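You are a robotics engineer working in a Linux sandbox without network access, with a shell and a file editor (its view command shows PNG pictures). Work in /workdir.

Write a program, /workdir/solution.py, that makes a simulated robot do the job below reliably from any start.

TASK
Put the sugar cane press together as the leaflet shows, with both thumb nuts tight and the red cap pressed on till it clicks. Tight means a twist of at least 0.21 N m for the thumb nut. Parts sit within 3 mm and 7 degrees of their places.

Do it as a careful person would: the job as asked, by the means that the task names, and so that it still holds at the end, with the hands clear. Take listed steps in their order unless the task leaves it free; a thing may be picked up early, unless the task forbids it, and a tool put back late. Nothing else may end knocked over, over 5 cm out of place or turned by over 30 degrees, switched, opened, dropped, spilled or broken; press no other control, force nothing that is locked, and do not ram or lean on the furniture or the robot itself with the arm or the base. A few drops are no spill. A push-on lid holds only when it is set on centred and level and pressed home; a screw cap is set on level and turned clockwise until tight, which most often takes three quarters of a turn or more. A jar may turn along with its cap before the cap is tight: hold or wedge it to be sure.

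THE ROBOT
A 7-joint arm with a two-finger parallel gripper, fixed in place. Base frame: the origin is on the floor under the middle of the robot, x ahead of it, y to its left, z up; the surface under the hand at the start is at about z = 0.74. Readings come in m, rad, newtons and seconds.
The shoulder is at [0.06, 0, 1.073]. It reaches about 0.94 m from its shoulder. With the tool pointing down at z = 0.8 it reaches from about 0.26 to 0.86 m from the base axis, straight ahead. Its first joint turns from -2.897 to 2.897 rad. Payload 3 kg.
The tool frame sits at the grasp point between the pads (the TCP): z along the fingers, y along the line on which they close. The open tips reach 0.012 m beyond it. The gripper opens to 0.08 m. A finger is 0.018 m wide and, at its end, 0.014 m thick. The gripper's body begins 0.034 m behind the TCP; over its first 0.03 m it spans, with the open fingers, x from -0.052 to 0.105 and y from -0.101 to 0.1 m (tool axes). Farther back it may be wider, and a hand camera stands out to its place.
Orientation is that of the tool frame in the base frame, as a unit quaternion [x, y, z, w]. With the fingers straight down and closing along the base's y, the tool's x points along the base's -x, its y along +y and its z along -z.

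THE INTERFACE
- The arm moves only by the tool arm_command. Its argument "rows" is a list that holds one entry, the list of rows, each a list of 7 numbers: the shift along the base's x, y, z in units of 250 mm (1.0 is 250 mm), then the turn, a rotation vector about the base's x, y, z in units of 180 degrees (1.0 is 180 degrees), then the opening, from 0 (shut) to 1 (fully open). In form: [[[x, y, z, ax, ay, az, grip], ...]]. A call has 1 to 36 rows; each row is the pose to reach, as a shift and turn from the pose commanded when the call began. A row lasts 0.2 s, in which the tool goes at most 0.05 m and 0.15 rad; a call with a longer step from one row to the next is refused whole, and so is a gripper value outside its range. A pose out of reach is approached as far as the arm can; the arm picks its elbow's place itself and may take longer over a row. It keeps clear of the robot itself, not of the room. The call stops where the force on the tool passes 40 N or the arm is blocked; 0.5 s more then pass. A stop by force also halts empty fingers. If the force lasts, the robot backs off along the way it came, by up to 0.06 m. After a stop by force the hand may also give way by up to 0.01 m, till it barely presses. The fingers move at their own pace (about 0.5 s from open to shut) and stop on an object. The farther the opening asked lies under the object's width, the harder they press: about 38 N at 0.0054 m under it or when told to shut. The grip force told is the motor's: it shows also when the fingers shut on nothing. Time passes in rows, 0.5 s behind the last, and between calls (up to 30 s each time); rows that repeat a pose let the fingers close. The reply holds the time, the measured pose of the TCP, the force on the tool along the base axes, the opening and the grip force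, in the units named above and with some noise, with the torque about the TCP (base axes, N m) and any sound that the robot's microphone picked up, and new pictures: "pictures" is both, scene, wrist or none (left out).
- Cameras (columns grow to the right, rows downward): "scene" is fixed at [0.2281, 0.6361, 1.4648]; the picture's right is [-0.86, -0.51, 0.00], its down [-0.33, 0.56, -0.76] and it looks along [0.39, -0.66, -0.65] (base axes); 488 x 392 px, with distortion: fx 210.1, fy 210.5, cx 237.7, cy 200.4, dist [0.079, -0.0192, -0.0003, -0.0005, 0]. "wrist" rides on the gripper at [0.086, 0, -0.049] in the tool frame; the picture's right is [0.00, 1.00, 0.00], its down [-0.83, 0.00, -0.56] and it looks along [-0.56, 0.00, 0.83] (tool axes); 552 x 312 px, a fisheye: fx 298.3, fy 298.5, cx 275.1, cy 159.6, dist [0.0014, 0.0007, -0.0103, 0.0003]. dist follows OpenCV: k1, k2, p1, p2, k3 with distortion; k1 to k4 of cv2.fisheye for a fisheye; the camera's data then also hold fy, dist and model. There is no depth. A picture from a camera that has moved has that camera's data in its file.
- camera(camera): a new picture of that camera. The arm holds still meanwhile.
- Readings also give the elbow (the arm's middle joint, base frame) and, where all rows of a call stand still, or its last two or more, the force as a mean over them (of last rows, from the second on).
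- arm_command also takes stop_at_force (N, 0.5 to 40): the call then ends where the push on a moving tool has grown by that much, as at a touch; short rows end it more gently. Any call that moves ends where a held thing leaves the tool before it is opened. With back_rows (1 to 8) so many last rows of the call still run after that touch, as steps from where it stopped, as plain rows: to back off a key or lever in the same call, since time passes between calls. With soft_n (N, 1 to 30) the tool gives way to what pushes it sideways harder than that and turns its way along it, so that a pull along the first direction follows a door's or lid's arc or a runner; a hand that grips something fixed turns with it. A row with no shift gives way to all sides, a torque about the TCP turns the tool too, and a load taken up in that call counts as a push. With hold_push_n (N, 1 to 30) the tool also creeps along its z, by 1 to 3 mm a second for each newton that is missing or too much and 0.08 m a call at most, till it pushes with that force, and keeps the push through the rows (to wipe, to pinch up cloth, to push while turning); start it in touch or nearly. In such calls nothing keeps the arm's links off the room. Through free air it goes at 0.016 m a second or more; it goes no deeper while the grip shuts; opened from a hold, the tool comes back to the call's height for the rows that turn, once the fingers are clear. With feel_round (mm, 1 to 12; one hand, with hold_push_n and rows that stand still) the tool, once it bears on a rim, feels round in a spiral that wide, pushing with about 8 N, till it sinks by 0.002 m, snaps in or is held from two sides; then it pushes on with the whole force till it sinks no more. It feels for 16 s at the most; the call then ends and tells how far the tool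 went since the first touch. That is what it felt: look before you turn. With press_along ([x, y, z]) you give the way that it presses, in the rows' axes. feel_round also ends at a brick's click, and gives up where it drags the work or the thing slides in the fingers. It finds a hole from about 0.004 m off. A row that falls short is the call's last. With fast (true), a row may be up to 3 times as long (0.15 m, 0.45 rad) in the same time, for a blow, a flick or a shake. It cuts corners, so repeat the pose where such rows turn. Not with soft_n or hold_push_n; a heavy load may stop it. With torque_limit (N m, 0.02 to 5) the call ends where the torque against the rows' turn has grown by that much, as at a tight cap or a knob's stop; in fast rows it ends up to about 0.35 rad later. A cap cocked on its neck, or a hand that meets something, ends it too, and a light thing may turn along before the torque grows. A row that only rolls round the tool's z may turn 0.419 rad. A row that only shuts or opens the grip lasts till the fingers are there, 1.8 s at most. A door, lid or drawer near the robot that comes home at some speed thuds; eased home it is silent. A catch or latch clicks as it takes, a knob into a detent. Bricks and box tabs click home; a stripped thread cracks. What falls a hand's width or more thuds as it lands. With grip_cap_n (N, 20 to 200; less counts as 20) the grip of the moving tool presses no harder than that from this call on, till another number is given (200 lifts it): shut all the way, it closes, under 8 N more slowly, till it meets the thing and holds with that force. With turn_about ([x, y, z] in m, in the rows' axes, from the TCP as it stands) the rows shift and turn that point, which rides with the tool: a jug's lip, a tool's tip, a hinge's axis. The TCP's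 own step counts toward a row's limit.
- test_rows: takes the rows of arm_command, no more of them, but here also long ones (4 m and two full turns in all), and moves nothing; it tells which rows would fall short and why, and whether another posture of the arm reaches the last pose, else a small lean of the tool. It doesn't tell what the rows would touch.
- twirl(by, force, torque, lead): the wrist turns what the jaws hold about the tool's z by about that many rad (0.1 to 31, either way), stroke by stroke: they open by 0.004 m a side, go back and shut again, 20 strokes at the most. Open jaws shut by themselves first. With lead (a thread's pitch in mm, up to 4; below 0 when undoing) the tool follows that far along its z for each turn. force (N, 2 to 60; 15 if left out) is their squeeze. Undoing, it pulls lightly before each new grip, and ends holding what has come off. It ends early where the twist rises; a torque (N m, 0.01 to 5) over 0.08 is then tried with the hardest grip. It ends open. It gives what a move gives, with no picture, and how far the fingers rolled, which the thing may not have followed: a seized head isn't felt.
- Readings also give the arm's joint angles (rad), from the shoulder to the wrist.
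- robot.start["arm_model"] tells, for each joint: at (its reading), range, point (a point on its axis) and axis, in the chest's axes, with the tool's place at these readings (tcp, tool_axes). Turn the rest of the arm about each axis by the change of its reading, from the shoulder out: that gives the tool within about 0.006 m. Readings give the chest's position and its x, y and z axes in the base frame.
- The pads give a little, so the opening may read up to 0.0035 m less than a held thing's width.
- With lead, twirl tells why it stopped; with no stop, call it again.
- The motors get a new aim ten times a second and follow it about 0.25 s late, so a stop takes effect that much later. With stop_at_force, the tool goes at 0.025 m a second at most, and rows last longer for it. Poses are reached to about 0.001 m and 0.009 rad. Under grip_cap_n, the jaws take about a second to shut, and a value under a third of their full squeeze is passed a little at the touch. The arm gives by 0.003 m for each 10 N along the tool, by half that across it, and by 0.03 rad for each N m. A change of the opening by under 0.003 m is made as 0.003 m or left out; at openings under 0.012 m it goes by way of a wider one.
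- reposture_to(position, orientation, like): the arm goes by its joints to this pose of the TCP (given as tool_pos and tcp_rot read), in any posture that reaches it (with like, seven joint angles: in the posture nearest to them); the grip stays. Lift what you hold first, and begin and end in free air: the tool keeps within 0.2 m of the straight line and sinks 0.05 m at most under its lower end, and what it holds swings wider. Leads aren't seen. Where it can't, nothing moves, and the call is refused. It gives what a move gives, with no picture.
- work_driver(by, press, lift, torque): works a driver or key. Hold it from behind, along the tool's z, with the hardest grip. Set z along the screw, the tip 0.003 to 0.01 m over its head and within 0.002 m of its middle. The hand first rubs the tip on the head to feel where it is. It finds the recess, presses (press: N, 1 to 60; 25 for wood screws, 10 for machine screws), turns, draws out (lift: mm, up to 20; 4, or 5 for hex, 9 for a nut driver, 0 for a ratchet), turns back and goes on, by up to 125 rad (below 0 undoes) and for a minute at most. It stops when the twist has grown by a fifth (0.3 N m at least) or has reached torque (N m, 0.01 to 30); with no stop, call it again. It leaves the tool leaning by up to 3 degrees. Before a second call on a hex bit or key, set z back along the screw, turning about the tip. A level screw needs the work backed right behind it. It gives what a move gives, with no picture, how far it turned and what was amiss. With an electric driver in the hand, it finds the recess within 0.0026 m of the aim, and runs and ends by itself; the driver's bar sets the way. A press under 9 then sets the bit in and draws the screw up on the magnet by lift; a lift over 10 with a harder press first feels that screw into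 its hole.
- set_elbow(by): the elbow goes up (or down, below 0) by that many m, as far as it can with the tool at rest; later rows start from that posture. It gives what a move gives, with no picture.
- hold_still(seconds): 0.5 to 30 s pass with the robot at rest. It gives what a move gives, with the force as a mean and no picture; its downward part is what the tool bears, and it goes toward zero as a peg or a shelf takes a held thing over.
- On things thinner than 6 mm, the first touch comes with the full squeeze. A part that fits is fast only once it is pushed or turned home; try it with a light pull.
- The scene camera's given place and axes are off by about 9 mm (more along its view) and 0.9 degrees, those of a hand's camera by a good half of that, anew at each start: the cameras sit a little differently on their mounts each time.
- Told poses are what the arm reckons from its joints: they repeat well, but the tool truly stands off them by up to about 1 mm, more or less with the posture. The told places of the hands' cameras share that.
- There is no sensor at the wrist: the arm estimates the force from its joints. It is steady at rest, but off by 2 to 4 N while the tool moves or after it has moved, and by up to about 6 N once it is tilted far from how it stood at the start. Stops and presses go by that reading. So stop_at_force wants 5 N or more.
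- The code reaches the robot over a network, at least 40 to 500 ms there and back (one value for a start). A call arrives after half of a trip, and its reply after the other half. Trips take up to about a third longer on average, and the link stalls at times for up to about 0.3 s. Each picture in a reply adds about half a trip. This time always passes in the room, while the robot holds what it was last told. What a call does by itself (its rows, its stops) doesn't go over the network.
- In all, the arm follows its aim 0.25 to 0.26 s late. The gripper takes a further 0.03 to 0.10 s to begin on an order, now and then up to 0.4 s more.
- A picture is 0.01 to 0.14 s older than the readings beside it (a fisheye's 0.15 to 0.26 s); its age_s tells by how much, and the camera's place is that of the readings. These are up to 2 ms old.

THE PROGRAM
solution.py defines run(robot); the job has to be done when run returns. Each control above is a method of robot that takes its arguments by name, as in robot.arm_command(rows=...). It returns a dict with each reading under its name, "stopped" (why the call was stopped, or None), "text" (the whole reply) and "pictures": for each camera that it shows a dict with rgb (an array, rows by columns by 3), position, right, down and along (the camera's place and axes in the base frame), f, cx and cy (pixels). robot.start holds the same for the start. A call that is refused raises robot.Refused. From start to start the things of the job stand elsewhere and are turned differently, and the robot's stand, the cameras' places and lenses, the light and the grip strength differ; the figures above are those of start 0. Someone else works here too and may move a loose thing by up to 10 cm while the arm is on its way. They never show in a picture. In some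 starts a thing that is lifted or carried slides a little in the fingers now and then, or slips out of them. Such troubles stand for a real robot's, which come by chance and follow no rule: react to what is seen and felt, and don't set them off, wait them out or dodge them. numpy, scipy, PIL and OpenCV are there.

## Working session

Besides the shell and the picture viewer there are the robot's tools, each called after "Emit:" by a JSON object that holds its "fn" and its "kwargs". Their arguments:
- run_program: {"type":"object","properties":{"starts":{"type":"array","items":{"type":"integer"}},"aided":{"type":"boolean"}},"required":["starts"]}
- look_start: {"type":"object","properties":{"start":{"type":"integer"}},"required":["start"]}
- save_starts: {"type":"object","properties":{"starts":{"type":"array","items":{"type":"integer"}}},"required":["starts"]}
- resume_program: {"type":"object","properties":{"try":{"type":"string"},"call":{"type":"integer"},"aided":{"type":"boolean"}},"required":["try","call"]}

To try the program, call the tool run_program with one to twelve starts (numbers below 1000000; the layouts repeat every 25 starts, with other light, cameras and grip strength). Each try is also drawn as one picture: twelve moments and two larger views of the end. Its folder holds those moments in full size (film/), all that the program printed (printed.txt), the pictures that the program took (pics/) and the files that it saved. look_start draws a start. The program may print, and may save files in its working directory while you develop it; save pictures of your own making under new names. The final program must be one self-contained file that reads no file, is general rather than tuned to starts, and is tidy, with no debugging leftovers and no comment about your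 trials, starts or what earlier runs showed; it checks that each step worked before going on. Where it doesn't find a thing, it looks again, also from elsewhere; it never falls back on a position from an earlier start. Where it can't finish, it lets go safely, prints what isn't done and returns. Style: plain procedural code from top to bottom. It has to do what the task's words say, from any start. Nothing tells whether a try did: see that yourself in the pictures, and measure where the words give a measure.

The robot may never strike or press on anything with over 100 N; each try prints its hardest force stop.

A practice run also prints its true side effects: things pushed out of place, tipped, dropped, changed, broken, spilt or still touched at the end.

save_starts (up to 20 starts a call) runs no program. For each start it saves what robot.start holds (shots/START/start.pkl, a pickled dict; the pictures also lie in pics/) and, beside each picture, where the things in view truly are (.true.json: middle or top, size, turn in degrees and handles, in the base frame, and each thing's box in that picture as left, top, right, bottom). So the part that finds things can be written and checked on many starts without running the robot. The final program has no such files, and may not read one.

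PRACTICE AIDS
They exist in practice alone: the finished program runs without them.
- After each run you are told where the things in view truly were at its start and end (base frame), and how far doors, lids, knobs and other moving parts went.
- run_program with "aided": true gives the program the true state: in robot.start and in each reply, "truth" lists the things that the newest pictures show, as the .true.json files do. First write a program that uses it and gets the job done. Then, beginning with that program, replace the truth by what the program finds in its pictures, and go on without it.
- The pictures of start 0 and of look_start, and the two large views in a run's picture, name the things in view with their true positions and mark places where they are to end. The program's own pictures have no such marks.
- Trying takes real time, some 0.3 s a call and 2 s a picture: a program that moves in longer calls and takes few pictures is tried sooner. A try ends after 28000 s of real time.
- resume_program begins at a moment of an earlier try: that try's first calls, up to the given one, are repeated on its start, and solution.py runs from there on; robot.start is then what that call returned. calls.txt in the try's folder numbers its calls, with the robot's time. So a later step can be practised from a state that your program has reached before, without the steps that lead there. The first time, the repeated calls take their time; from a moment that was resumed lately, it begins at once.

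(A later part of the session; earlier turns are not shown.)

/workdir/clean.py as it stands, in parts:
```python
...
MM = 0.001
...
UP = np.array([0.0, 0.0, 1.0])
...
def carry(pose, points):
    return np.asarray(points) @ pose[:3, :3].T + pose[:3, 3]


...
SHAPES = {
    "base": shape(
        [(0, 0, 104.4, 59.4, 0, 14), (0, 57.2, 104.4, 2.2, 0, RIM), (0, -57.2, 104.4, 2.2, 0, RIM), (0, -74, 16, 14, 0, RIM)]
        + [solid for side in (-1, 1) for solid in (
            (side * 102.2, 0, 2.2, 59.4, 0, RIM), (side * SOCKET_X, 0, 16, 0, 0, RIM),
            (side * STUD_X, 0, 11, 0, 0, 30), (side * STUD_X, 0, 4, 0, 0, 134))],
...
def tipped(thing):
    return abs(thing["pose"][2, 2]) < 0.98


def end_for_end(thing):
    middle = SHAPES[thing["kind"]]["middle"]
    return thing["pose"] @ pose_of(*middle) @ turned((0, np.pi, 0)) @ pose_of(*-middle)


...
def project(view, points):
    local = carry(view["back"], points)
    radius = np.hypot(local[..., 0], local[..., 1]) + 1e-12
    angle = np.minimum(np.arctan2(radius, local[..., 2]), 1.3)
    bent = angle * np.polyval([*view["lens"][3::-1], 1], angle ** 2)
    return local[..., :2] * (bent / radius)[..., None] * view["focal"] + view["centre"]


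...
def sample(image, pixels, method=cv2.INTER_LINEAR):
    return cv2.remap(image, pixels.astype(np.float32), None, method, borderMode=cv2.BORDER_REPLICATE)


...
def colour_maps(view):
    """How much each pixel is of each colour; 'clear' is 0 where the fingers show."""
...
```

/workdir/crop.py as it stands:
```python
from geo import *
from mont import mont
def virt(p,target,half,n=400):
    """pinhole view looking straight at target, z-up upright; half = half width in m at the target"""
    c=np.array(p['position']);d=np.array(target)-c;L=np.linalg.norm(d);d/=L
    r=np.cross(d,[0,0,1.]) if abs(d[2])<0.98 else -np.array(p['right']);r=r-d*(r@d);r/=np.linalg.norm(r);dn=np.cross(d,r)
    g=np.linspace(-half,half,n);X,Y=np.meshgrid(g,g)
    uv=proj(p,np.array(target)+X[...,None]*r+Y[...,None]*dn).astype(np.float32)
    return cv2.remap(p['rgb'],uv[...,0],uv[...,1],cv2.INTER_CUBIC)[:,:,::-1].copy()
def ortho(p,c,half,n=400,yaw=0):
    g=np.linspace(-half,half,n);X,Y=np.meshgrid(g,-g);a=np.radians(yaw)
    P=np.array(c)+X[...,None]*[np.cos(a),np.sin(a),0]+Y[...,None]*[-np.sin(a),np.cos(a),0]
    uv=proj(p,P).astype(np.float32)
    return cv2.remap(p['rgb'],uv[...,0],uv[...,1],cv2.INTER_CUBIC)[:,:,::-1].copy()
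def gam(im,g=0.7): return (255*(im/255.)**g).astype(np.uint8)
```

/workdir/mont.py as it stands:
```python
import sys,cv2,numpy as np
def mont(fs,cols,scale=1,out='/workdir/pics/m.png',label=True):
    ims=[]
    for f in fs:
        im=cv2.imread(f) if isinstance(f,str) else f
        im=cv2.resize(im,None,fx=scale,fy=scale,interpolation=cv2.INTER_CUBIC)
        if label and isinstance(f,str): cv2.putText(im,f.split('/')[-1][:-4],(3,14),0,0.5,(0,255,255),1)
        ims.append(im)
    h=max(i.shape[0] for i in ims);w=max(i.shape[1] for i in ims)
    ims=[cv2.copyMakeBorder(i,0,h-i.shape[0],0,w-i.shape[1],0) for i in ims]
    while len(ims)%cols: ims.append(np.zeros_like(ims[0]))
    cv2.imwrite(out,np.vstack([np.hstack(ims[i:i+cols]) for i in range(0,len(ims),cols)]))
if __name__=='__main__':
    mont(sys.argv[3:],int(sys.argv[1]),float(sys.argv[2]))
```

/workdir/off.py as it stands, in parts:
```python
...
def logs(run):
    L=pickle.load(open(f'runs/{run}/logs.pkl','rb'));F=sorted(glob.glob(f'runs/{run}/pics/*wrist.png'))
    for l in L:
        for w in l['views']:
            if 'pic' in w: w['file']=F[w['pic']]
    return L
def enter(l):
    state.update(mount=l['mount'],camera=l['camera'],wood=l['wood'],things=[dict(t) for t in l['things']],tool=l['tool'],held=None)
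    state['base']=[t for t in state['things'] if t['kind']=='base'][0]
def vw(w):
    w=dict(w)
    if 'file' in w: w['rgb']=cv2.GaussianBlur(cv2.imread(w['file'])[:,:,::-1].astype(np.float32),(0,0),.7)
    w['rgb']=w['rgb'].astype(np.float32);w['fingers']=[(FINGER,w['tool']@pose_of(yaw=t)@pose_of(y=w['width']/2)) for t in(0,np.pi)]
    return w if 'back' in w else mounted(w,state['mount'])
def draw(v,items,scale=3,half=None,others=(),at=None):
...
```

```bash
cd /workdir && cat src/g_handle.py
```

```text
# ---------------------------------------------------------------- choosing a grip
# In millimetres and degrees. Width: between the pads. Pads: the height of their middle on the part, for an
# upright and for a leaning hand. Turns: the hand's headings to the part. Shifts: places along the part.
# Back: how far the hand stays back. Play: how much wider the part may prove. A grip from below is weak, and only
# for a part that has fallen. The first grip of a part is the one that it is seated with; the others serve to move it.

ROUND = range(0, 360, 10)
SQUARE = range(0, 360, 90)
ROLLER_GRIPS = [dict(width=44, pads=(50, 50), turns=ROUND), dict(width=11, pads=(4, 4), turns=ROUND, from_below=True)]
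GRIPS = {
    "bush": [dict(width=28, pads=(19.5, 16), turns=ROUND), dict(width=28, pads=(17, 17), turns=ROUND, back=8)],
    "short roller": [dict(width=8, pads=(105, 108), turns=SQUARE, play=2.5), *ROLLER_GRIPS],
    "drive roller": [dict(width=8, pads=(111, 114), turns=SQUARE, play=2.5), *ROLLER_GRIPS],
    "sleeve": [dict(width=22, pads=(69.5, 62), turns=ROUND), dict(width=22, pads=(40, 40), turns=ROUND)],
    "plate": [dict(width=40, pads=(10.3, 10), turns=(0, 180), shifts=(0, -15, 15, -40, 40))],
    "nut": [dict(width=30, pads=(10.8, 10), turns=ROUND), dict(width=30, pads=(10, 10), turns=ROUND, back=5)],
    "gear": [dict(width=24, pads=(22, 25.5), turns=ROUND), dict(width=55, pads=(7, 6), turns=range(0, 360, 30))],
    "crank": [dict(width=24, pads=(10.3, 10), turns=(0, -12, 12, -24, 24, 180)),
              dict(width=21, pads=(50, 48), turns=ROUND, shifts=(84,), play=1)],
    "cap": [dict(width=22, pads=(10.3, 9), turns=ROUND), dict(width=22, pads=(10, 10), turns=ROUND, back=5)],
}
# The turn after which a part fits its seat again, and the tilt from which it rights itself when let go.
ALIKE = {"short roller": 90, "drive roller": 90, "gear": 90, "plate": 180, "crank": 360}
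RIGHTS = {"short roller": 3, "drive roller": 3, "sleeve": 6, "plate": 11, "crank": 6}
LEANS = (*range(-55, 56, 5), -3, 3)
STEEP = (-45, -40, 20, 25)
PAD = 3.4 * MM
MARGIN = 7 * MM


def strain(tool, opening, others, own):
    """How awkward a pose is, by what is near the hand and by the arm's limits; infinite where it won't do."""
    reach, roll = spare_reach(tool), spare_roll(tool)
    if min(reach, roll) < 0 or lowest(HAND, tool) < 2 * MM:
        return np.inf
    gaps = np.r_[box_gaps(finger_boxes(opening), tool, others), body_gaps(tool, np.vstack([others, own]))]
    if gaps.min() < 0.9 * MM:
        return np.inf
    return (np.log1p(np.exp(-gaps / (5 * MM)).sum()) + 2 * np.exp(-gaps.min() / (2 * MM))
            + 1.5 * (tool[2, 2] > -0.999) + 5 * (1 + tool[2, 2])
            + 25 * max(0, 0.25 + forearm_of(tool, 1)[:3, 2] @ tool[:3, 2]) + 3 * np.exp(-reach / 0.012)
            + np.exp(-roll / 0.2) + (abs(roll_of(tool)) / np.pi) ** 4)


def near(points, pose):
    return points[np.linalg.norm(points[:, :2] - pose[:2, 3], axis=1) < 0.35]


def ways_to_take(thing, leans=LEANS, grips=None, without=()):
    """The ways to grip the part where it rests, as (strain, tool in the part's frame, grip), easiest first.

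    A grip that has been tried in this step already counts as harder.
    """
    pose, own, ways = thing["pose"], points_of(thing), []
    others = near(obstacles(thing, *without), pose)
    for rank, grip in enumerate(GRIPS[thing["kind"]][:grips]):
        width, shifts = grip["width"] * MM, grip.get("shifts", (0,))
        for lean, shift, turn in product(leans, shifts, grip["turns"]):
            across = pose @ pose_of(yaw=turn * DEG)
            if abs(across[2, 1]) < 0.1:
                point = carry(pose, (shift * MM, 0, grip["pads"][lean != 0 or not upright(thing)] * MM))
                tool = hand_at(point, heading_of(across), lean * DEG) @ pose_of(z=-PAD - grip.get("back", 0) * MM)
                low = TABLE + lowest(finger_boxes(width), tool) - own[:, 2].min()
                tool = shifted(tool, UP * max(0, 1.3 * MM - low))
                tried = sum(gap(tool, old) < 0.012 and np.abs(tool - old).max() < 0.4 for old in state["tried"])
                extra = abs(shift - shifts[0]) / 8 + rank + 2 * tried + 6 * ("from_below" in grip)
                hand = inverse(pose) @ tool
                if slant_of(hand) > 87 or "from_below" not in grip:
                    ways.append((strain(tool, width + 2 * MARGIN, others, own) + extra, hand, grip))
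    return sorted((way for way in ways if way[0] < np.inf), key=lambda way: way[0])


def best_plan(thing, ways, places_for, will_do=lambda place: True):
    """The easiest pair of a way to grip the part and a place for it, as (hand, grip, place); or None."""
    skin, others, known, plans = SHAPES[thing["kind"]]["skin"], obstacles(thing), {}, []
    for take, hand, grip in ways:
        for extra, place in places_for(hand):
            key = (np.round(place @ hand, 4) + 0.0).tobytes()
            if key not in known:
                known[key] = strain(place @ hand, grip["width"] * MM + MARGIN, near(others, place), carry(place, skin))
            plans.append((take + extra + known[key], hand, grip, place))
    plans = sorted((plan for plan in plans if plan[0] < np.inf), key=lambda plan: plan[0])
    return next((plan[1:] for plan in plans[:25] if will_do(plan[3])), None)


def slant_of(hand):
    """How many degrees the hand is off coming straight onto the part's top."""
    return 180 - lean_of(hand)


def seating_ways(thing, without=()):
    """A standing part goes in from straight above; a roller also from a leaning grip."""
    roller = "roller" in thing["kind"]
    ways = ways_to_take(thing, LEANS if roller else [0], 1, without) if roller or upright(thing) else []
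    return [way for way in ways if slant_of(way[1]) < 57]


def plan_seating(thing, seat):
    """A roller may also go in turned the wrong way, as it can be turned in its bush afterwards."""
    alike = ALIKE.get(thing["kind"], 10)
    places = [(3 * (spin % alike > 0), state["base"]["pose"] @ seat @ pose_of(yaw=spin * DEG))
              for spin in range(0, 360, 15 if "roller" in thing["kind"] else alike)]
    return best_plan(thing, seating_ways(thing), lambda hand: places)


def free_spots(thing, away_from):
    """A few bare places on the bench in easy reach, the roomiest and nearest to the thing first."""
    grid, bare = state["bench"]
    usable = (np.abs(np.linalg.norm(grid, axis=2) - 0.61) < 0.16) & (bare > 0.03)
    spots, points = grid[usable], obstacles(thing)[::3]
    size = np.hypot(*(points_of(thing) - middle_of(thing))[:, :2].T).max()
    room = np.array([(np.linalg.norm(points[:, :2] - spot, axis=1) - 0.4 * (points[:, 2] - TABLE)).min() for spot in spots])
    room = np.minimum(room, 2 * bare[usable]) - size
    merit = np.minimum(room, 0.08) - 0.15 * np.linalg.norm(spots - middle_of(thing)[:2], axis=1)
    merit[room < 0.025] = -np.inf
    if away_from:
        merit[np.linalg.norm(spots - middle_of(away_from)[:2], axis=1) < 0.2] = -np.inf
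    for _ in range(5):
        if merit.max() > -np.inf:
            spot = spots[merit.argmax()]
            merit[np.linalg.norm(spots - spot, axis=1) < 0.1] = -np.inf
            yield spot


def at_rest(kind, place):
    """How a part that is let go in this pose comes to rest: it tips over its lowest point."""
    points, lean = carry(place, SHAPES[kind]["skin"]), lean_of(place)
    foot, axis = points[points[:, 2].argmin()], pose_of(yaw=azimuth(place[:2, 2]))[:3, 1]
    return pose_of(*foot) @ turned(axis * (90 * round(lean / 90) - lean) * DEG) @ pose_of(*-foot) @ place


def postures(kind, hand, tilt):
    """The poses in which a part, held so, touches the bench at about that tilt, each with the degrees it is off."""
    form, found = SHAPES[kind], []
    slack = (11 if kind in LONG else 21) if tilt else 3 if slant_of(hand) < 30 else RIGHTS.get(kind, 26)
    for lean in LEANS:
        pose = hand_at((0, 0, 0), 0, lean * DEG) @ inverse(hand)
        if abs(lean_of(pose) - tilt) < slack:
            pose = shifted(pose, UP * TABLE - np.r_[carry(pose, form["middle"])[:2], carry(pose, form["skin"])[:, 2].min()])
            if lowest(HAND, pose @ hand) > 2 * MM:
                found.append((abs(lean_of(pose) - tilt), pose))
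    return sorted(found, key=lambda posture: posture[0])[:3]


def plan_setting_down(thing, ways, tilt, away_from=None):
    """Puts the part on a free spot, tipped by that many degrees, where it can be taken on from."""
    kind = thing["kind"]
    ways = list(islice((way for way in ways if postures(kind, way[1], tilt)), 60))

    def places_for(hand):
        return [(off / 4, pose_of(*spot, 0, turn * DEG) @ pose)
                for off, pose in postures(kind, hand, tilt) for turn in range(0, 360, 30)]

    def will_do(place):
        placed = {"kind": kind, "pose": at_rest(kind, place)}
        if not tilt or "roller" in kind:
            return seating_ways(placed, [thing])
        return any(postures(kind, way[1], tilt - 90) for way in ways_to_take(placed, STEEP, None, [thing]))

    for spot in free_spots(thing, away_from) if ways else []:
        plan = best_plan(thing, ways, places_for, will_do)
        if plan:
            return plan
    return None


def tilts_for(thing):
    """The tilts that a part may be set down at, the most useful first."""
    if upright(thing):
        return [STANDING]
    if "roller" in thing["kind"]:
        return [LYING, STANDING]
    return [LYING, OVERTURNED] if lean_of(thing["pose"]) > 135 else [STANDING, LYING]


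# ---------------------------------------------------------------- picking up and setting down

def refine(thing, views):
    """Fits a part's pose in close pictures, its place last in the newest; tells whether that shows it there."""
    others = neighbours(thing)
    trial = fit_best(thing, views, (6, 4, 2.5, 1.5), others)
    if thing["kind"] in SQUARES and upright(thing):
        find_square(trial, views, others)
    fit_resting(trial, views, (2.5, 1.5, 1.5), others)
    fit_resting(trial, views[-1:], (5, 3, 1.5, 1.5), others, turning=False)
    if trial["agree"] > THERE:
        thing.update(trial)
    return trial["agree"] > THERE


def inspect(thing):
    """A close look at a part from the side that it is likely to be taken from."""
    point, ways = middle_of(thing), ways_to_take(thing, [0], 1)
    heading = heading_of(thing["pose"] @ ways[0][1]) if ways and thing["kind"] in ("plate", "crank") else azimuth(point)
    state["grip"] = OPEN
    thing["views"] = [look_at(point, heading, 0.18 + (point[2] - TABLE))]
    if not refine(thing, thing["views"]) or thing["agree"] < (THERE if thing.get("sought") else 0.45):
        raise lost(thing, "does not show clearly where it was")


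def roll_off_corners(roller):
    """Rolls a lying roller a little way along the bench, as the pads have met the corners of its square."""
    set_grip(state["width"] + 4 * MM)
    sides = [state["tool"] @ pose_of(y=side * 9 * MM) for side in (-1, 1)]
    side = min(sides, key=lambda tool: strain(tool, state["grip"], near(obstacles(roller), tool), NOTHING))
    move(side, step=0.003, stop_at_force=8)
    set_grip(0)


def grasp(thing, hand, grip):
    """Looks at the part once more on the way down and grips it."""
    width, thing["grip"] = grip["width"] * MM, grip
    goal, own = thing["pose"] @ hand, points_of(thing)
    state["tried"].append(goal)
    top = own[np.linalg.norm(own[:, :2] - goal[:2, 3], axis=1) < 0.03, 2].max()
    over = max(top - TABLE - lowest(finger_boxes(width), goal), 0.012)
    state["grip"] = OPEN
    travel(in_the_clear(goal @ pose_of(z=-(over + 0.025) / -goal[2, 2])))
    before = {**thing}
    if not refine(thing, thing["views"] + [look()]) or gap(before["pose"], thing["pose"]) > 6 * MM:
        raise lost(thing, "is not where it was")
    goal = thing["pose"] @ hand
    if grip["turns"] is ROUND and upright(thing):
        goal = hand_at(goal[:3, 3], heading_of(before["pose"] @ hand)) @ turned(tilt_of(goal))
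    state["grip"] = width + 2 * MARGIN
    settle(shifted(goal, UP * (over + 0.006)))
    move(goal, step=0.01, stop_at_force=8)
    settle(goal)
    set_grip(0)
    for _ in range(2):
        if tipped(thing) and width < 9 * MM and state["width"] > 9.3 * MM and holds(thing):
            roll_off_corners(thing)
    if not holds(thing):
        raise lost(thing, "is not between the pads")
    measure_grip(thing, hand, look())
    state["held"] = thing


def holds(thing):
    return -2.7 < state["width"] / MM - thing["grip"]["width"] < 1.3 + thing["grip"].get("play", 0)


def measure_grip(thing, hand, view):
    """How the part sits in the hand: where it was seen, as the pads have centred and squared it."""
    in_hand = inverse(view["tool"]) @ thing["pose"]
    pads = hand @ pose_of(z=PAD)
    thing["pivot"] = pose_of(*pads[:3, 3], heading_of(pads))
    if len(thing["grip"]["turns"]) <= 4:
        in_hand = in_hand @ pose_of(yaw=wrap(heading_of(inverse(in_hand)) - heading_of(hand)))
    in_hand[1, 3] -= (in_hand @ thing["pivot"])[1, 3]
    spin = 0.05 * (thing["kind"] in ("gear", "crank"))
    form, others = SHAPES[thing["kind"]], forms_of(neighbours(thing))
    pose, _ = fit(form, view["tool"] @ in_hand, [view], (0.1 * MM, 0.3 * MM, 0, 0, 0, spin), others=others, pivot=thing["pivot"])
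    thing["in hand"] = inverse(view["tool"]) @ pose
    if edges_shown(form, pose, [view], others) < 0.6 * edges_shown(form, pose, [view], ()):
        thing["seen"], thing["agree"] = thing["in hand"], SURE
    else:
        thing["seen"], thing["agree"] = fit_in_hand(thing, view, thing["in hand"], others)


def fit_in_hand(thing, view, in_hand, others=()):
    spin = 0.02 * (thing["kind"] in ("gear", "crank"))
    pose, agree = fit(SHAPES[thing["kind"]], view["tool"] @ in_hand, [view],
                      (0.7 * MM, 0.1 * MM, 2 * MM, 0, 0.03, spin), (5, 3, 2, 1.5), others, thing["pivot"])
    return inverse(view["tool"]) @ pose, agree


def measure_held(view):
    """Follows a slide or a swing of the part in the fingers by the change in how it shows.

    Tells whether it can still be made out; a roller may swing so far that it can't.
    """
    thing = state["held"]
    if not holds(thing):
        raise Trouble(f"the {thing['kind']} has left the fingers")
    form, pivot, usual, roller = SHAPES[thing["kind"]], thing["pivot"], thing["agree"], "roller" in thing["kind"]
    if roller and edges_shown(form, thing["pose"], [view], ()) < 60:
        return False
    seen, agree = fit_in_hand(thing, view, thing["seen"])
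    for slips in (product((0, 4, 8, 12), (0, -6, 6, -14, 14)), product((0, 5, 10), range(-68, 69, 4)))[:1 + roller]:
        if agree < 0.75 * usual:
            guesses = [thing["seen"] @ pivot @ turned((0, tilt * DEG, 0)) @ pose_of(z=-drop * MM) @ inverse(pivot)
                       for drop, tilt in slips]
            seen, agree = max([(seen, agree)] + [fit_in_hand(thing, view, guess) for guess in guesses],
                              key=lambda trial: (votes(form, view["tool"] @ trial[0], [view], ()) - 0.15).sum())
    before, after = [project(view, carry(view["tool"] @ pose, form["edges"][:, :3])) for pose in (thing["seen"], seen)]
    if (np.linalg.norm(after - before, axis=1) - 1.5)[within(view, before)].sum() > 0:
        thing["in hand"] = seen @ inverse(thing["seen"]) @ thing["in hand"]
        thing["seen"], thing["agree"] = seen, agree
    thing["pose"] = view["tool"] @ thing["in hand"]
    return not roller or agree > 0.55 * usual


def let_go(thing, pose):
    set_grip(state["width"] + MARGIN + 2 * MM)
    state["held"], thing["pose"], thing["sought"] = None, pose, False
    clear = points_of(thing)[:, 2].max() - state["tool"][2, 3] + 0.03
    move(within_reach(shifted(state["tool"], UP * max(clear, 0.05))), step=0.015)


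def set_down(thing, place):
    travel(within_reach(shifted(place @ inverse(thing["in hand"]), UP * 0.03)))
    measure_held(look())
    goal = place @ inverse(thing["in hand"])
    settle(shifted(goal, UP * 0.012))
    glide([shifted(goal, -UP * 4 * MM)], step=0.004, stop_at_force=5)
    let_go(thing, at_rest(thing["kind"], place))


def move_aside(thing, away_from=None):
    """Takes the part to a free spot, if there is a way."""
    ends = [thing["pose"], end_for_end(thing)][:1 + (thing["kind"] == "sleeve" and not upright(thing))]
    for tilt, thing["pose"] in product(tilts_for(thing), ends):
        plan = plan_setting_down(thing, ways_to_take(thing), tilt, away_from)
        if plan:
            grasp(thing, *plan[:2])
            set_down(thing, plan[2])
            return True
    return False


def in_the_way(thing):
    """The loose parts that hinder the easiest grip which this one would offer without them."""
    loose = [other for other in state["things"] if other is not thing and "seat" not in other and other["kind"] in GRIPS]
    for _, hand, grip in ways_to_take(thing, without=loose)[:1]:
        opening = grip["width"] * MM + 2 * MARGIN
        return [other for other in loose if strain(thing["pose"] @ hand, opening, points_of(other), NOTHING) == np.inf]
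    return []


def fetch(thing, seat):
    """Gets the part into the hand, held so that it can go into its seat; returns the seat as turned."""
    for _ in range(6):
        inspect(thing)
        plan = plan_seating(thing, seat)
        if plan:
            grasp(thing, *plan[:2])
            if thing["agree"] < (0.2 if thing["kind"] == "cap" or len(state["tried"]) > 3 else 0.8 * SURE):
                state["held"] = None
                raise lost(thing, "does not sit in the fingers as planned")
            return inverse(state["base"]["pose"]) @ plan[2]
        if not move_aside(thing) and not any(inspect(other) or move_aside(other, thing) for other in in_the_way(thing)):
            break
    raise Trouble(f"there is no way to take the {thing['kind']}")
```

```bash
cd /workdir && cat src/h_build.py; cat t27.py; cat off.py; cat dbg.py
```

```text
# ---------------------------------------------------------------- the steps of the leaflet
# Each: the part, its seat in the base's frame (x, z, turn), and the height where it first meets the press.

STEPS = [
    ("bush", -SOCKET_X, 17, 0, RIM), ("bush", SOCKET_X, 17, 0, RIM),
    ("short roller", -SOCKET_X, 22, 0, 38), ("drive roller", SOCKET_X, 22, 15, 38),
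    ("sleeve", -STUD_X, 30, 0, 134), ("sleeve", STUD_X, 30, 0, 134),
    ("plate", 0, 102, 0, 164),
    ("nut", -STUD_X, 121, 0, 134), ("nut", STUD_X, 121, 0, 134),
    ("gear", -SOCKET_X, 116, 0, 138), ("gear", SOCKET_X, 116, 15, 164),
    ("crank", SOCKET_X, 139.5, -75, 164),
    ("cap", SOCKET_X, 155, 0, 164),
]
NUT_HOME = 114 * MM
DEPTH_SLACK = 4.5 * MM


def height_of(thing):
    return (state["tool"] @ thing["in hand"])[2, 3] - TABLE


def tool_over(thing, seat, height):
    return state["base"]["pose"] @ shifted(seat, UP * (height - seat[2, 3])) @ inverse(thing["in hand"])


def aim(thing, seat, entry):
    """Brings the held part just over its seat, with both measured anew."""
    travel(tool_over(thing, seat, entry + 0.02))
    view, before = look(), thing["in hand"]
    if not measure_held(view) or np.linalg.norm(turn_between(before, thing["in hand"])) > 12 * DEG:
        raise Trouble(f"the {thing['kind']} has swung in the fingers")
    if not measure_base([view]):
        side, heading = state["tool"][:3, 1] * np.sign(state["tool"][:2, 1] @ -state["tool"][:2, 3]), heading_of(state["tool"])
        if not any(measure_base([look_at(middle_of(state["base"]) + by * side, heading, 0.26)]) for by in (0.09, -0.09)):
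            raise Trouble("the base is not where it was", middle_of(state["base"]))
        travel(tool_over(thing, seat, entry + 0.02))
        measure_held(look())
    settle(tool_over(thing, seat, entry + 0.005))


def lower(thing, height, force=8):
    """Lowers the held part till it touches; tells whether it has touched."""
    stopped = glide([shifted(state["tool"], UP * (height - height_of(thing)))], step=0.01, stop_at_force=force)
    if not holds(thing):
        raise Trouble(f"the {thing['kind']} has left the fingers")
    return bool(stopped)


def insert(thing, seat, entry):
    """Lowers the held part into its seat, feeling for the way in where it does not go at once."""
    floor = seat[2, 3] - DEPTH_SLACK - 3 * MM
    for feels in (0, 2, 2):
        aim(thing, seat, entry)
        for feel in range(feels + 1):
            if feel:
                send([state["tool"]] * 3, hold_push_n=8, feel_round=4, press_along=[0, 0, -1])
            if not lower(thing, floor):
                raise Trouble(f"the {thing['kind']} meets no seat", middle_of(state["base"]))
            if height_of(thing) < seat[2, 3] + DEPTH_SLACK:
                return
        move(shifted(state["tool"], UP * (entry + 0.02 - height_of(thing))), step=0.01)
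    raise Trouble(f"the {thing['kind']} does not go in")


def screw_down(seat):
    """Runs the nut down its stud till the twist rises, then gives it a last, firmer turn."""
    def twirl(height, by, torque):
        state["grip"] = GRIPS["nut"][0]["width"] * MM + 2 * MARGIN
        goal = hand_at(carry(state["base"]["pose"], (seat[0, 3], 0, height)), heading_of(state["tool"]))
        move(shifted(goal, UP * max(0, state["tool"][2, 3] - goal[2, 3])))
        settle(goal)
        reply = note(state["robot"].twirl(by=by, force=30, torque=torque, lead=1.25))
        if state["width"] < 0.03:
            raise Trouble("the nut has left the stud")
        return "twist" in (reply["stopped"] or ""), reply["fingers rolled"]

    for _ in range(12):
        if twirl(135.5 * MM, 9.0, 0.26)[0]:
            twirl(134 * MM, 1.2, 0.4)
            tight, rolled = twirl(134 * MM, 2.0, 0.26)
            if tight and rolled < 1.0:
                return
    raise Trouble("the nut does not come tight")


def press_cap(thing, seat):
    for force in (15, 22, 30):
        if not state["clicked"]:
            lower(thing, seat[2, 3] - 0.01, force)
    if not state["clicked"]:
        raise Trouble("the cap does not click")


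def fitted(number):
    return next((thing for thing in state["things"] if thing.get("step") == number), None)


def turn_spindle(roller, turn):
    """Turns a fitted roller till its square stands as the leaflet shows."""
    for _ in range(3):
        top = carry(roller["pose"], (0, 0, 0.11))
        state["grip"] = OPEN
        roller["views"] = [look_at(top, azimuth(top) + side * DEG, 0.12) for side in (-20, 40)]
        find_square(roller, roller["views"], neighbours(roller))
        off = wrap(yaw_of(state["base"]["pose"]) + turn - yaw_of(roller["pose"]), np.pi / 2)
        roller["seat"] = inverse(state["base"]["pose"]) @ roller["pose"]
        plan = best_plan(roller, ways_to_take(roller, [0], 1), lambda hand: [(0, roller["pose"] @ pose_of(yaw=off))])
        if abs(off) < 3.5 * DEG or not plan:
            return
        grasp(roller, *plan[:2])
        move(plan[2] @ inverse(roller["in hand"]))
        roller["seat"] = inverse(state["base"]["pose"]) @ plan[2]
        let_go(roller, plan[2])


def check_press(thing):
    """A look at the part just fitted and at those fitted before."""
    state["grip"] = OPEN
    view = look_at(middle_of(thing), heading_of(state["tool"]), 0.22)
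    measure_base([view])
    for other in state["things"]:
        if "step" in other and not in_place(other, [view]):
            raise Trouble(f"the {other['kind']} does not show in its seat", middle_of(other))


def look_in_seat(number):
    """A part that is nowhere on the bench may be in its seat after all."""
    kind, x, z, turn, _ = STEPS[number]
    seat = pose_of(x * MM, 0, NUT_HOME if kind == "nut" else z * MM, turn * DEG)
    thing = {"kind": kind, "seat": seat, "step": number, "pose": state["base"]["pose"] @ seat}
    point = middle_of(thing)
    if not in_place(thing, [look_at(point, azimuth(point) + side * DEG, 0.2) for side in (-50, 40, 130)], SURE):
        raise Trouble(f"no {kind} is in sight")
    state["things"].append(thing)


def do_step(number):
    kind, x, z, turn, entry = STEPS[number]
    loose = [thing for thing in state["things"] if thing["kind"] == kind and "seat" not in thing]
    if not loose:
        return look_in_seat(number)
    if kind == "gear":
        turn_spindle(fitted(2 + (x > 0)), turn * DEG)
    thing = min(loose, key=lambda thing: np.hypot(*thing["pose"][:2, 3]))
    seat = fetch(thing, pose_of(x * MM, 0, z * MM, turn * DEG))
    state["clicked"] = False
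    insert(thing, seat, entry * MM)
    if kind == "cap":
        press_cap(thing, seat)
    if kind == "nut":
        set_grip(state["width"] + 2 * MARGIN)
        state["held"] = None
        screw_down(seat)
        seat[2, 3] = NUT_HOME
    thing.update(seat=seat, step=number)
    state["tried"] = []
    let_go(thing, state["base"]["pose"] @ seat)
    check_press(thing)


# ---------------------------------------------------------------- the job

def rise(height):
    glide([within_reach(shifted(state["tool"], UP * max(0.0, TABLE + height - state["tool"][2, 3])))], step=0.015)


def free_hand():
    """Leaves the hand empty and clear; a part that is still held goes on a free spot."""
    thing = state["held"] if state["held"] and "seat" not in state["held"] else None
    if thing and holds(thing):
        rise(0.19 + state["tool"][2, 3] - TABLE - height_of(thing))
        unwind()
        thing["pose"] = state["tool"] @ thing["in hand"]
        for tilt in tilts_for(thing):
            plan = plan_setting_down(thing, [(0, inverse(thing["in hand"]), thing["grip"])], tilt)
            if plan:
                return set_down(thing, plan[2])
    if thing:
        forget(thing)
    state["held"] = None
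    set_grip(state["width"] + MARGIN)
    rise(0.24)
    unwind()


def recover(trouble):
    point = trouble.args[1] if len(trouble.args) > 1 else state["tool"][:3, 3]
    free_hand()
    look_again(search(point))


def begin(robot):
    start = robot.start
    state.clear()
    state.update({"robot": robot, "grip": OPEN, "held": None, "things": [], "tried": [], "mount": np.zeros(6), "clicked": False,
                  "shoulder": np.array(start["chest position"]) + start["arm_model"]["point"][0],
                  "mid roll": np.mean(start["arm_model"]["range"][6])})
    note(start)
    state["camera"] = inverse(state["tool"]) @ camera_told(start["pictures"]["wrist"])


def steps_left():
    return [number for number in range(len(STEPS)) if not fitted(number)]


def run(robot):
    begin(robot)
    trouble, setbacks = None, [0] * len(STEPS)
    while (steps_left() or trouble) and max(setbacks) < 8:
        try:
            if "base" not in state:
                first_survey()
            elif trouble:
                recover(trouble)
            trouble = None
            if steps_left():
                unwind()
                do_step(steps_left()[0])
        except (Trouble, robot.Refused) as error:
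            print("Setback:", error.args[0])
            trouble = error
            setbacks[min(steps_left(), default=-1)] += 1
    try:
        free_hand()
    except (Trouble, robot.Refused) as error:
        print("Setback while letting go:", error.args[0])
    left = [STEPS[number][0] for number in steps_left()]
    print("Not done: " + ", ".join(left) if left else "The press is together.")
from off import *
ims=[]
for run,n in (('039_start0',2),('039_start24',16),('039_start24',17)):
    L=logs(run);l=[x for x in L if x['n']==n][0];enter(l)
    t=l['thing'] if 'roller' in l['kind'] else [t for t in state['things'] if t['kind']=='drive roller'][0]
    for w in l['views']:
        ims.append(draw(vw(w),[(SHAPES[t['kind']],t['pose'])],1))
mont(ims,3,1)
import sys,time,pickle,json,glob
import clean as s
from clean import *
from mont import mont
from crop import gam
np.set_printoptions(suppress=True,precision=2,linewidth=160)
CAMT=np.eye(4);CAMT[:3]=np.array([[0,1,0],[-0.8269,0,-0.5623],[-0.5623,0,0.8269],[0.086,0,-0.049]]).T
CAMT[:3,:3]=Rotation.from_matrix(CAMT[:3,:3]).as_matrix()
state.update(camera=CAMT,mount=np.zeros(6),shoulder=np.array([.06,0,1.073]),held=None,things=[],tried=[],grip=.08,width=.08)
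def mkview(p,width=0.08): return view_from(p,camera_told(p)@inverse(CAMT),width)
NAME={'cane press base':'base','brass bush':'bush','spacer sleeve':'sleeve','gear wheel':'gear','top plate':'plate','thumb nut':'nut','spindle cap':'cap','roller holder':'holder','cane press leaflet':'leaflet'}
def tpose(t):
    k=NAME.get(t['name'],t['name']);y=t['yaw']*DEG;P=pose_of(*t['centre'][:2],TABLE,y)
    if k=='base': P=P@pose_of(y=.014)
    if k=='crank': P=P@pose_of(-.041)
    if t['tilt']: k='lying '+k
    return k,P
def truth(s): return json.load(open(f'/workdir/shots/{s%25}/pics/000_scene.true.json'))['things']
def logs(run):
    L=pickle.load(open(f'runs/{run}/logs.pkl','rb'));F=sorted(glob.glob(f'runs/{run}/pics/*wrist.png'))
    for l in L:
        for w in l['views']:
            if 'pic' in w: w['file']=F[w['pic']]
    return L
def enter(l):
    state.update(mount=l['mount'],camera=l['camera'],wood=l['wood'],things=[dict(t) for t in l['things']],tool=l['tool'],held=None)
    state['base']=[t for t in state['things'] if t['kind']=='base'][0]
def vw(w):
    w=dict(w)
    if 'file' in w: w['rgb']=cv2.GaussianBlur(cv2.imread(w['file'])[:,:,::-1].astype(np.float32),(0,0),.7)
    w['rgb']=w['rgb'].astype(np.float32);w['fingers']=[(FINGER,w['tool']@pose_of(yaw=t)@pose_of(y=w['width']/2)) for t in(0,np.pi)]
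    return w if 'back' in w else mounted(w,state['mount'])
def draw(v,items,scale=3,half=None,others=(),at=None):
    im=cv2.resize(gam(np.clip(v['rgb'],0,255).astype(np.uint8))[:,:,::-1],None,fx=scale,fy=scale,interpolation=cv2.INTER_CUBIC);allp=[]
    for form,pose in items:
        e=edges_seen(form,pose,v['camera'][:3,3],[*v['fingers'],*others]);u=project(v,carry(pose,e[:,:3]));allp.append(u)
        for q in u: cv2.circle(im,tuple(np.round((q+.5)*scale-.5).astype(int)),0,(0,255,255),1)
    if half:
        u=np.vstack(allp) if at is None else project(v,at)[None];c=(u.min(0)+u.max(0))/2*scale if len(u) else np.array([0.,0]);im=cv2.getRectSubPix(im,(2*half,2*half),tuple(map(float,c)))
    return im

# ================= debug
import pickle, time, functools, traceback
np.set_printoptions(suppress=True, precision=1)
BASEKEYS = ('stopped','text','t','tool_pos','tcp_rot','contact_force','torque','gripper_width','grasp_force','joint angles','elbow','chest position','chest axes','pictures','truth','mean force',"joints allow a turn about the tool's z of", "arm_model", "fingers rolled", "strokes", "stops so far")
T0 = time.time()
D = dict(n=0, pic=0, logs=[], t=0)
def lite(t): return {k: (v.copy() if hasattr(v, "copy") else v) for k, v in t.items() if k != "views"}
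def log(tag, thing, views=(), txt="", pose=None):
    D["n"] += 1; pose = thing["pose"] if pose is None else pose
    print(D["n"], round(D["t"]), tag, thing["kind"], txt)
    D["logs"].append(dict(n=D["n"], tag=tag, txt=txt, t=D["t"], tool=state["tool"], kind=thing["kind"], pose=pose.copy(), mount=state["mount"].copy(), thing=lite(thing),
        things=[lite(t) for t in state["things"]], camera=state["camera"], wood=state.get("wood"), views=[{k: v for k, v in w.items() if k not in ("colours", "fingers", "rgb")} for w in views]))
def wrapped(fn):
    def deco(g):
        globals()[fn.__name__] = lambda *a, **k: g(fn, *a, **k)
    return deco
def mm(v): return np.round(np.array(v) * 1000, 1)
def where(t): return f"{mm(middle_of(t) - (0, 0, TABLE))} up {t['pose'][2,2]:.2f} yaw {yaw_of(t['pose'])/DEG:.0f}"
@wrapped(note)
def _(f, reply):
    D["t"] = reply.get("t", 0); D["reply"] = reply
    if reply.get("pictures"): D["pic"] += 1
    for k, v in reply.items():
        if k not in BASEKEYS and not k.startswith("stopped"): print("  *", round(D["t"]), k, v)
    st = reply.get("stopped")
    if st and "as much as was asked" not in st: print("  * stop", round(D["t"]), st[:90], mm(np.array(reply["tool_pos"]) - (0, 0, TABLE)))
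    q = reply["joint angles"]
    if max(abs(q[2]), abs(q[4])) > 1.3 and D["t"] > D.get("qt", 0) + 10: D["qt"] = D["t"]; print("  * joints", np.round(q, 1))
    if "fingers rolled" in reply: print("  twirl", reply["fingers rolled"])
    return f(reply)
@wrapped(look)
def _(f):
    v = f(); v["pic"] = D["pic"] - 1; v["width"] = state["width"]; D["view"] = v; return v
@wrapped(take_stock)
def _(f, area, *a):
    old = list(state["things"]); t0 = time.process_time(); r = f(area, *a)
    if "bench" not in D: D["bench"] = state["bench"]
    log("stock", state["base"], area["views"], f"cpu {time.process_time()-t0:.0f} missing {[k for k in COUNTS if missing(k)]} " + "; ".join(f"{t['kind']} {t['agree']:.2f}" + (" " + where(t) if len(old) > 1 or not upright(t) else "") for t in state["things"] if not any(t is o for o in old))
        + (" DOUBT " + "; ".join(f"{t['kind']} {t['agree']:.2f} {t['score']:.2f} {where(t)}" for t in r[:4]) if r else ""))
    return r
@wrapped(forget)
def _(f, t): print("  forget", t["kind"], where(t), f"w {state['width']*1000:.1f}"); f(t)
@wrapped(fit_resting)
def _(f, t, *a, **k):
    r = f(t, *a, **k); D["prev"] = D.get("ag2"); D["ag2"] = r["agree"]; D["last"] = r; return r
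@wrapped(agreement)
def _(f, *a):
    D["ag"] = r = f(*a); return r
@wrapped(refine)
def _(f, t, views):
    p = t["pose"]; r = f(t, views); q = D["last"]
    log("located", q, views, f"{D['prev']:.2f}/{q['agree']:.2f} d {mm((q['pose']-p)[:2,3])} {turn_between(p,q['pose'])[2]/DEG:.0f}" + ("" if upright(q) else f" up {q['pose'][2,2]:.1f}")); return r
@wrapped(measure_grip)
def _(f, t, hand, view):
    f(t, hand, view); log("gripped", t, [view], f"w {state['width']*1000:.1f} lean {tilt_of(state['tool'])[1]/DEG:.0f} {t['agree']:.2f} F {D['reply']['grasp_force']:.0f} at {mm(t['in hand'][:3,3])}", view["tool"] @ t["in hand"])
@wrapped(fit_in_hand)
def _(f, *a):
    r = f(*a); D.setdefault("fits", []).append(r); return r
@wrapped(measure_held)
def _(f, view):
    t = state["held"]; o = t["seen"]; D["fits"] = []; res = f(view); d, ag = ((t["seen"], t["agree"]) if t["seen"] is not o or not D["fits"] else D["fits"][0]); pv = t["pivot"]
    log("held", t, [view], f"{ag:.2f} d {mm(((d-o)@pv)[:3,3])} rot {turn_between(o,d)/DEG} {'SLID' if t['seen'] is not o else ''} {'WIDE' if len(D['fits'])>1 else ''}{'' if res else ' UNCLEAR'}", view["tool"] @ d); return res
@wrapped(roll_off_corners)
def _(f, t):
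    w = state["width"]; f(t); print("  corners", mm(w), mm(state["width"]))
@wrapped(fit)
def _(f, *a, **k):
    r = f(*a, **k); D["fit"] = r; return r
@wrapped(measure_base)
def _(f, views):
    p = state["base"]["pose"]; r = f(views); q, ag = D["fit"]
    log("base", state["base"], views, f"{ag:.2f} d {mm((q-p)[:2,3])} {turn_between(p,q)[2]/DEG:.2f}", q); return r
@wrapped(in_place)
def _(f, t, views, *a):
    D["fit"] = None; r = f(t, views, *a); D.setdefault("ip", []).append(f"{t['kind'][:4]} {D['fit'][1]:.2f}" if D["fit"] else f"{t['kind'][:4]} -")
    if not r: log("absent", t, views, D["ip"][-1])
    return r
@wrapped(check_press)
def _(f, t):
    D["ip"] = []
    try: f(t)
    finally: log("check", t, [D["view"]], " ".join(D["ip"]))
@wrapped(find_square)
def _(f, t, views, others):
    p = t["pose"]; f(t, views, others)
    if "seat" in t: log("square", t, views, f"{turn_between(p, t['pose'])[2]/DEG:.1f}")
@wrapped(lower)
def _(f, t, *a):
    a0 = inverse(state["base"]["pose"]) @ state["tool"] @ t["in hand"]; r = f(t, *a); P = state["tool"] @ t["in hand"]
    log("down", t, [], f"{r} from {mm(a0[:3,3])} to {mm((inverse(state['base']['pose']) @ P)[:3,3])} lean {tilt_of(state['tool'])[1]/DEG:.0f}", P); return r
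@wrapped(set_down)
def _(f, t, place):
    f(t, place); log("set down", t, [], where(t) + f" tilt {np.arccos(min(1,place[2,2]))/DEG:.0f} lean {tilt_of(state['tool'])[1]/DEG:.0f}")
_run = run
def run(robot):
    try: (globals().get("experiment") or _run)(robot)
    except Exception: print(traceback.format_exc()[-1500:]); print("CRASH")
    print("END", round(D["t"]), "cpu", round(time.process_time()))
    if D["logs"]: D["logs"][0]["bench"] = D.get("bench")
    print("real", round(time.time() - T0))
    pickle.dump(D["logs"], open("logs.pkl", "wb")); print("\n" * 1500)
```

```bash
cd /workdir && cat ed.py exp_corner.py && cat > t28.py <<'E'
from off import *
# colour along the spindle line of lying rollers in logged views
import os
runs=[r for r in sorted(os.listdir('runs')) if r[:3]>='033' and os.path.exists(f'runs/{r}/logs.pkl')]
for run in runs:
    L=logs(run)
    for l in L:
        if l['tag']=='located' and 'roller' in l['kind'] and tipped(l['thing']):
            enter(l);t=l['thing'];V=[vw(w) for w in l['views']]
            out=[]
            for P in (t['pose'],end_for_end(t)):
                pts=carry(P,np.outer([98,102,106,110,113],UP)*MM)
                out.append([round(float(np.mean([sample(colour_maps(v)[c],project(v,pts)[None]) for v in V])),2) for c in ('wood','steel')])
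            print(run,l['n'],l['kind'],l['txt'],len(V),out)
E
python3 t28.py
```

```text
def sub(p,*pairs):
    p=p if '.' in p else __import__('glob').glob(f'/workdir/src/{p}_*.py')[0];s=open(p).read()
    for a,b in pairs:
        assert a in s,(p,a);s=s.replace(a,b)
    open(p,'w').write(s)
def cut(p,a,b,new):
    p=p if '.' in p else __import__('glob').glob(f'/workdir/src/{p}_*.py')[0];s=open(p).read();i=s.index(a);j=s.index(b,i+1) if b else len(s);open(p,'w').write(s[:i]+new+s[j:])
def experiment(robot):
    begin(robot); first_survey(); do = 0
    if len(state["things"]) < 16: print("missing", [k for k in COUNTS if missing(k)])
    for n in (0, 1): 
        STEP_FAKE = None
    kind, x, z, turn, entry = STEPS[3]; trouble = None
    for k in range(9):
        try:
            if trouble: recover(trouble)
            trouble = None; state["tried"] = []
            t = [t for t in state["things"] if "roller" in t["kind"] and not upright(t)][0]
            inspect(t); plan = plan_seating(t, pose_of(x * MM, 0, z * MM, turn * DEG))
            if not plan: move_aside(t); continue
            grasp(t, *plan[:2]); w0 = state["width"]
            # roll it by a set amount with open fingers, to try other turns of the square
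            set_grip(0.0135); move(state["tool"] @ pose_of(y=(0.0165 + 0.001 * (k % 4)) * (-1) ** k), step=0.003); set_grip(0); print("RESULT rolled to", mm(w0), mm(state["width"]))
            if state["width"] > 9.3 * MM: roll_off_corners(t)
            let_go(t, state["tool"] @ t["in hand"])
        except (Trouble, robot.Refused) as e:
            print("Setback:", e.args[0]); trouble = e
038_start100 18 short roller 0.71/0.71 d [0.6 0.6] 0 up 0.0 1 [[0.0, 1.0], [0.98, 0.0]]
038_start100 19 short roller 0.66/0.55 d [ 0.3 -0.1] -0 up 0.0 2 [[0.09, 0.62], [0.98, 0.0]]
038_start100 23 short roller 0.59/0.58 d [-8.6  5.9] -0 up -0.0 1 [[0.0, 1.0], [0.98, 0.0]]
038_start100 24 short roller 0.51/0.60 d [-0.7  0.3] 0 up -0.0 2 [[0.0, 0.5], [0.43, 0.0]]
038_start100 33 drive roller 0.55/0.56 d [-0.1  0.7] -0 up 0.0 1 [[0.0, 1.0], [0.8, 0.2]]
038_start100 34 drive roller 0.51/0.50 d [-1.  -0.3] -0 up 0.0 2 [[0.0, 0.5], [0.4, 0.1]]
038_start124 26 drive roller 0.63/0.64 d [0.1 0.1] 0 up 0.0 1 [[0.0, 0.79], [0.76, 0.09]]
038_start124 27 drive roller 0.59/0.67 d [0.1 1.1] 0 up 0.0 2 [[0.0, 0.9], [0.4, 0.03]]
038_start124 31 drive roller 0.39/0.39 d [ 0.7 -0.4] -1 up -0.0 1 [[0.0, 1.0], [1.0, 0.0]]
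038_start124 33 drive roller 0.54/0.55 d [-1.1 -1.1] -1 up 0.0 1 [[0.0, 1.0], [0.89, 0.06]]
038_start124 34 drive roller 0.46/0.41 d [-0.2  1.7] -0 up 0.0 2 [[0.0, 1.0], [0.4, 0.1]]
039_start0 2 short roller 0.59/0.58 d [87.3 36.6] -0 up -0.0 1 [[0.78, 0.0], [0.0, 0.99]]
039_start0 3 short roller 0.58/0.56 d [-87.3 -35.5] 0 up 0.0 2 [[0.0, 0.54], [0.87, 0.0]]
039_start0 5 short roller 0.63/0.63 d [-0.  -0.2] 0 up 0.0 1 [[0.0, 1.0], [0.8, 0.0]]
039_start0 6 short roller 0.60/0.56 d [-0.3  0.2] -0 up 0.0 2 [[0.02, 0.6], [0.9, 0.0]]
039_start0 10 short roller 0.57/0.57 d [ 4.4 -2.4] -1 up -0.0 1 [[0.0, 1.0], [1.0, 0.0]]
039_start0 11 short roller 0.51/0.52 d [-5.8  3.7] 1 up -0.0 2 [[0.0, 0.5], [0.42, 0.03]]
039_start0 13 short roller 0.54/0.53 d [ 4.9 -2.5] 0 up 0.0 1 [[0.0, 1.0], [1.0, 0.0]]
039_start0 14 short roller 0.56/0.58 d [-5.5  3.5] 0 up 0.0 2 [[0.0, 0.5], [0.46, 0.01]]
039_start0 16 short roller 0.57/0.57 d [ 4.7 -3. ] -1 up 0.0 1 [[0.0, 1.0], [1.0, 0.0]]
039_start0 17 short roller 0.56/0.56 d [-5.6  3.7] 0 up 0.0 2 [[0.0, 0.5], [0.42, 0.01]]
039_start0 19 short roller 0.60/0.59 d [0.2 1.1] 1 up 0.0 1 [[0.0, 1.0], [0.91, 0.04]]
039_start0 20 short roller 0.56/0.54 d [-0.6 -0.1] 0 up 0.0 2 [[0.0, 0.53], [0.42, 0.06]]
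039_start0 22 short roller 0.50/0.49 d [2.4 0.7] 1 up 0.0 1 [[0.87, 0.04], [1.0, 0.0]]
039_start0 23 short roller 0.49/0.39 d [0.3 1.5] -1 up 0.0 2 [[0.0, 1.0], [0.46, 0.01]]
039_start0 25 short roller 0.56/0.65 d [4.7 3. ] 1 up 0.0 1 [[0.0, 1.0], [1.0, 0.0]]
039_start0 26 short roller 0.52/0.41 d [-0.9  0.4] -0 up 0.0 2 [[0.0, 1.0], [0.46, 0.02]]
039_start0 28 short roller 0.50/0.49 d [ 3.6 -0.2] -1 up 0.0 1 [[0.0, 1.0], [1.0, 0.0]]
039_start0 29 short roller 0.49/0.38 d [0.7 3.1] 2 up 0.0 2 [[0.0, 1.0], [0.44, 0.04]]
039_start24 2 drive roller 0.70/0.70 d [-0.6  0.6] 1 up 0.0 1 [[0.0, 0.97], [0.74, 0.19]]
039_start24 3 drive roller 0.68/0.63 d [ 0.  -0.1] -0 up 0.0 2 [[0.0, 0.98], [0.37, 0.09]]
039_start24 7 drive roller 0.59/0.59 d [0.9 1.2] -0 up -0.0 1 [[0.0, 0.95], [0.75, 0.2]]
039_start24 8 drive roller 0.52/0.48 d [ 1.1 -0.2] 0 up -0.0 2 [[0.0, 0.83], [0.36, 0.11]]
039_start24 10 drive roller 0.63/0.64 d [5.1 0.9] -1 up -0.0 1 [[0.0, 0.93], [0.77, 0.21]]
039_start24 11 drive roller 0.54/0.42 d [0.4 0.2] -0 up -0.0 2 [[0.0, 0.93], [0.39, 0.1]]
039_start24 13 drive roller 0.56/0.56 d [0.8 0.4] -0 up -0.0 1 [[0.0, 1.0], [0.77, 0.21]]
039_start24 14 drive roller 0.43/0.36 d [ 0.5 -0.3] 0 up -0.0 2 [[0.0, 0.93], [0.37, 0.11]]
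039_start24 16 drive roller 0.45/0.44 d [ -6.9 -90.9] -0 up 0.0 1 [[0.98, 0.01], [0.0, 1.0]]
039_start24 18 drive roller 0.60/0.60 d [ 0.8 93.5] -0 up -0.0 1 [[0.0, 0.91], [0.8, 0.2]]
039_start24 19 drive roller 0.59/0.56 d [-0.  0.] 0 up -0.0 2 [[0.0, 0.96], [0.4, 0.1]]
039_start24 21 drive roller 0.41/0.63 d [5.2 1. ] -1 up -0.0 1 [[0.0, 1.0], [0.74, 0.22]]
039_start24 22 drive roller 0.57/0.49 d [-0.8 -0.7] 1 up -0.0 2 [[0.0, 0.91], [0.32, 0.16]]
039_start24 26 drive roller 0.39/0.55 d [4.9 1.1] -1 up 0.0 1 [[0.0, 0.97], [0.77, 0.2]]
039_start24 27 drive roller 0.47/0.48 d [1.2 0.1] 0 up 0.0 2 [[0.0, 0.83], [0.39, 0.1]]
039_start24 29 drive roller 0.61/0.61 d [2.1 0.5] 0 up 0.0 1 [[0.0, 0.97], [0.73, 0.25]]
039_start24 30 drive roller 0.53/0.55 d [-0.   0.2] 0 up 0.0 2 [[0.0, 0.92], [0.38, 0.12]]
```

```bash
cd /workdir && cat > t29.py <<'E'
from off import *
ims=[]
run='039_start0';L=logs(run)
for n in (10,11,22,23,25,26):
    l=[x for x in L if x['n']==n][0];enter(l)
    t=l['thing']
    w=l['views'][-1]
    ims.append(draw(vw(w),[(SHAPES[t['kind']],t['pose'])],2,half=240))
mont(ims,3,1)
E
python3 t29.py; cat mont.py
```

```text
import sys,cv2,numpy as np
def mont(fs,cols,scale=1,out='/workdir/pics/m.png',label=True):
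    ims=[]
    for f in fs:
        im=cv2.imread(f) if isinstance(f,str) else f
        im=cv2.resize(im,None,fx=scale,fy=scale,interpolation=cv2.INTER_CUBIC)
        if label and isinstance(f,str): cv2.putText(im,f.split('/')[-1][:-4],(3,14),0,0.5,(0,255,255),1)
        ims.append(im)
    h=max(i.shape[0] for i in ims);w=max(i.shape[1] for i in ims)
    ims=[cv2.copyMakeBorder(i,0,h-i.shape[0],0,w-i.shape[1],0) for i in ims]
    while len(ims)%cols: ims.append(np.zeros_like(ims[0]))
    cv2.imwrite(out,np.vstack([np.hstack(ims[i:i+cols]) for i in range(0,len(ims),cols)]))
if __name__=='__main__':
    mont(sys.argv[3:],int(sys.argv[1]),float(sys.argv[2]))
```

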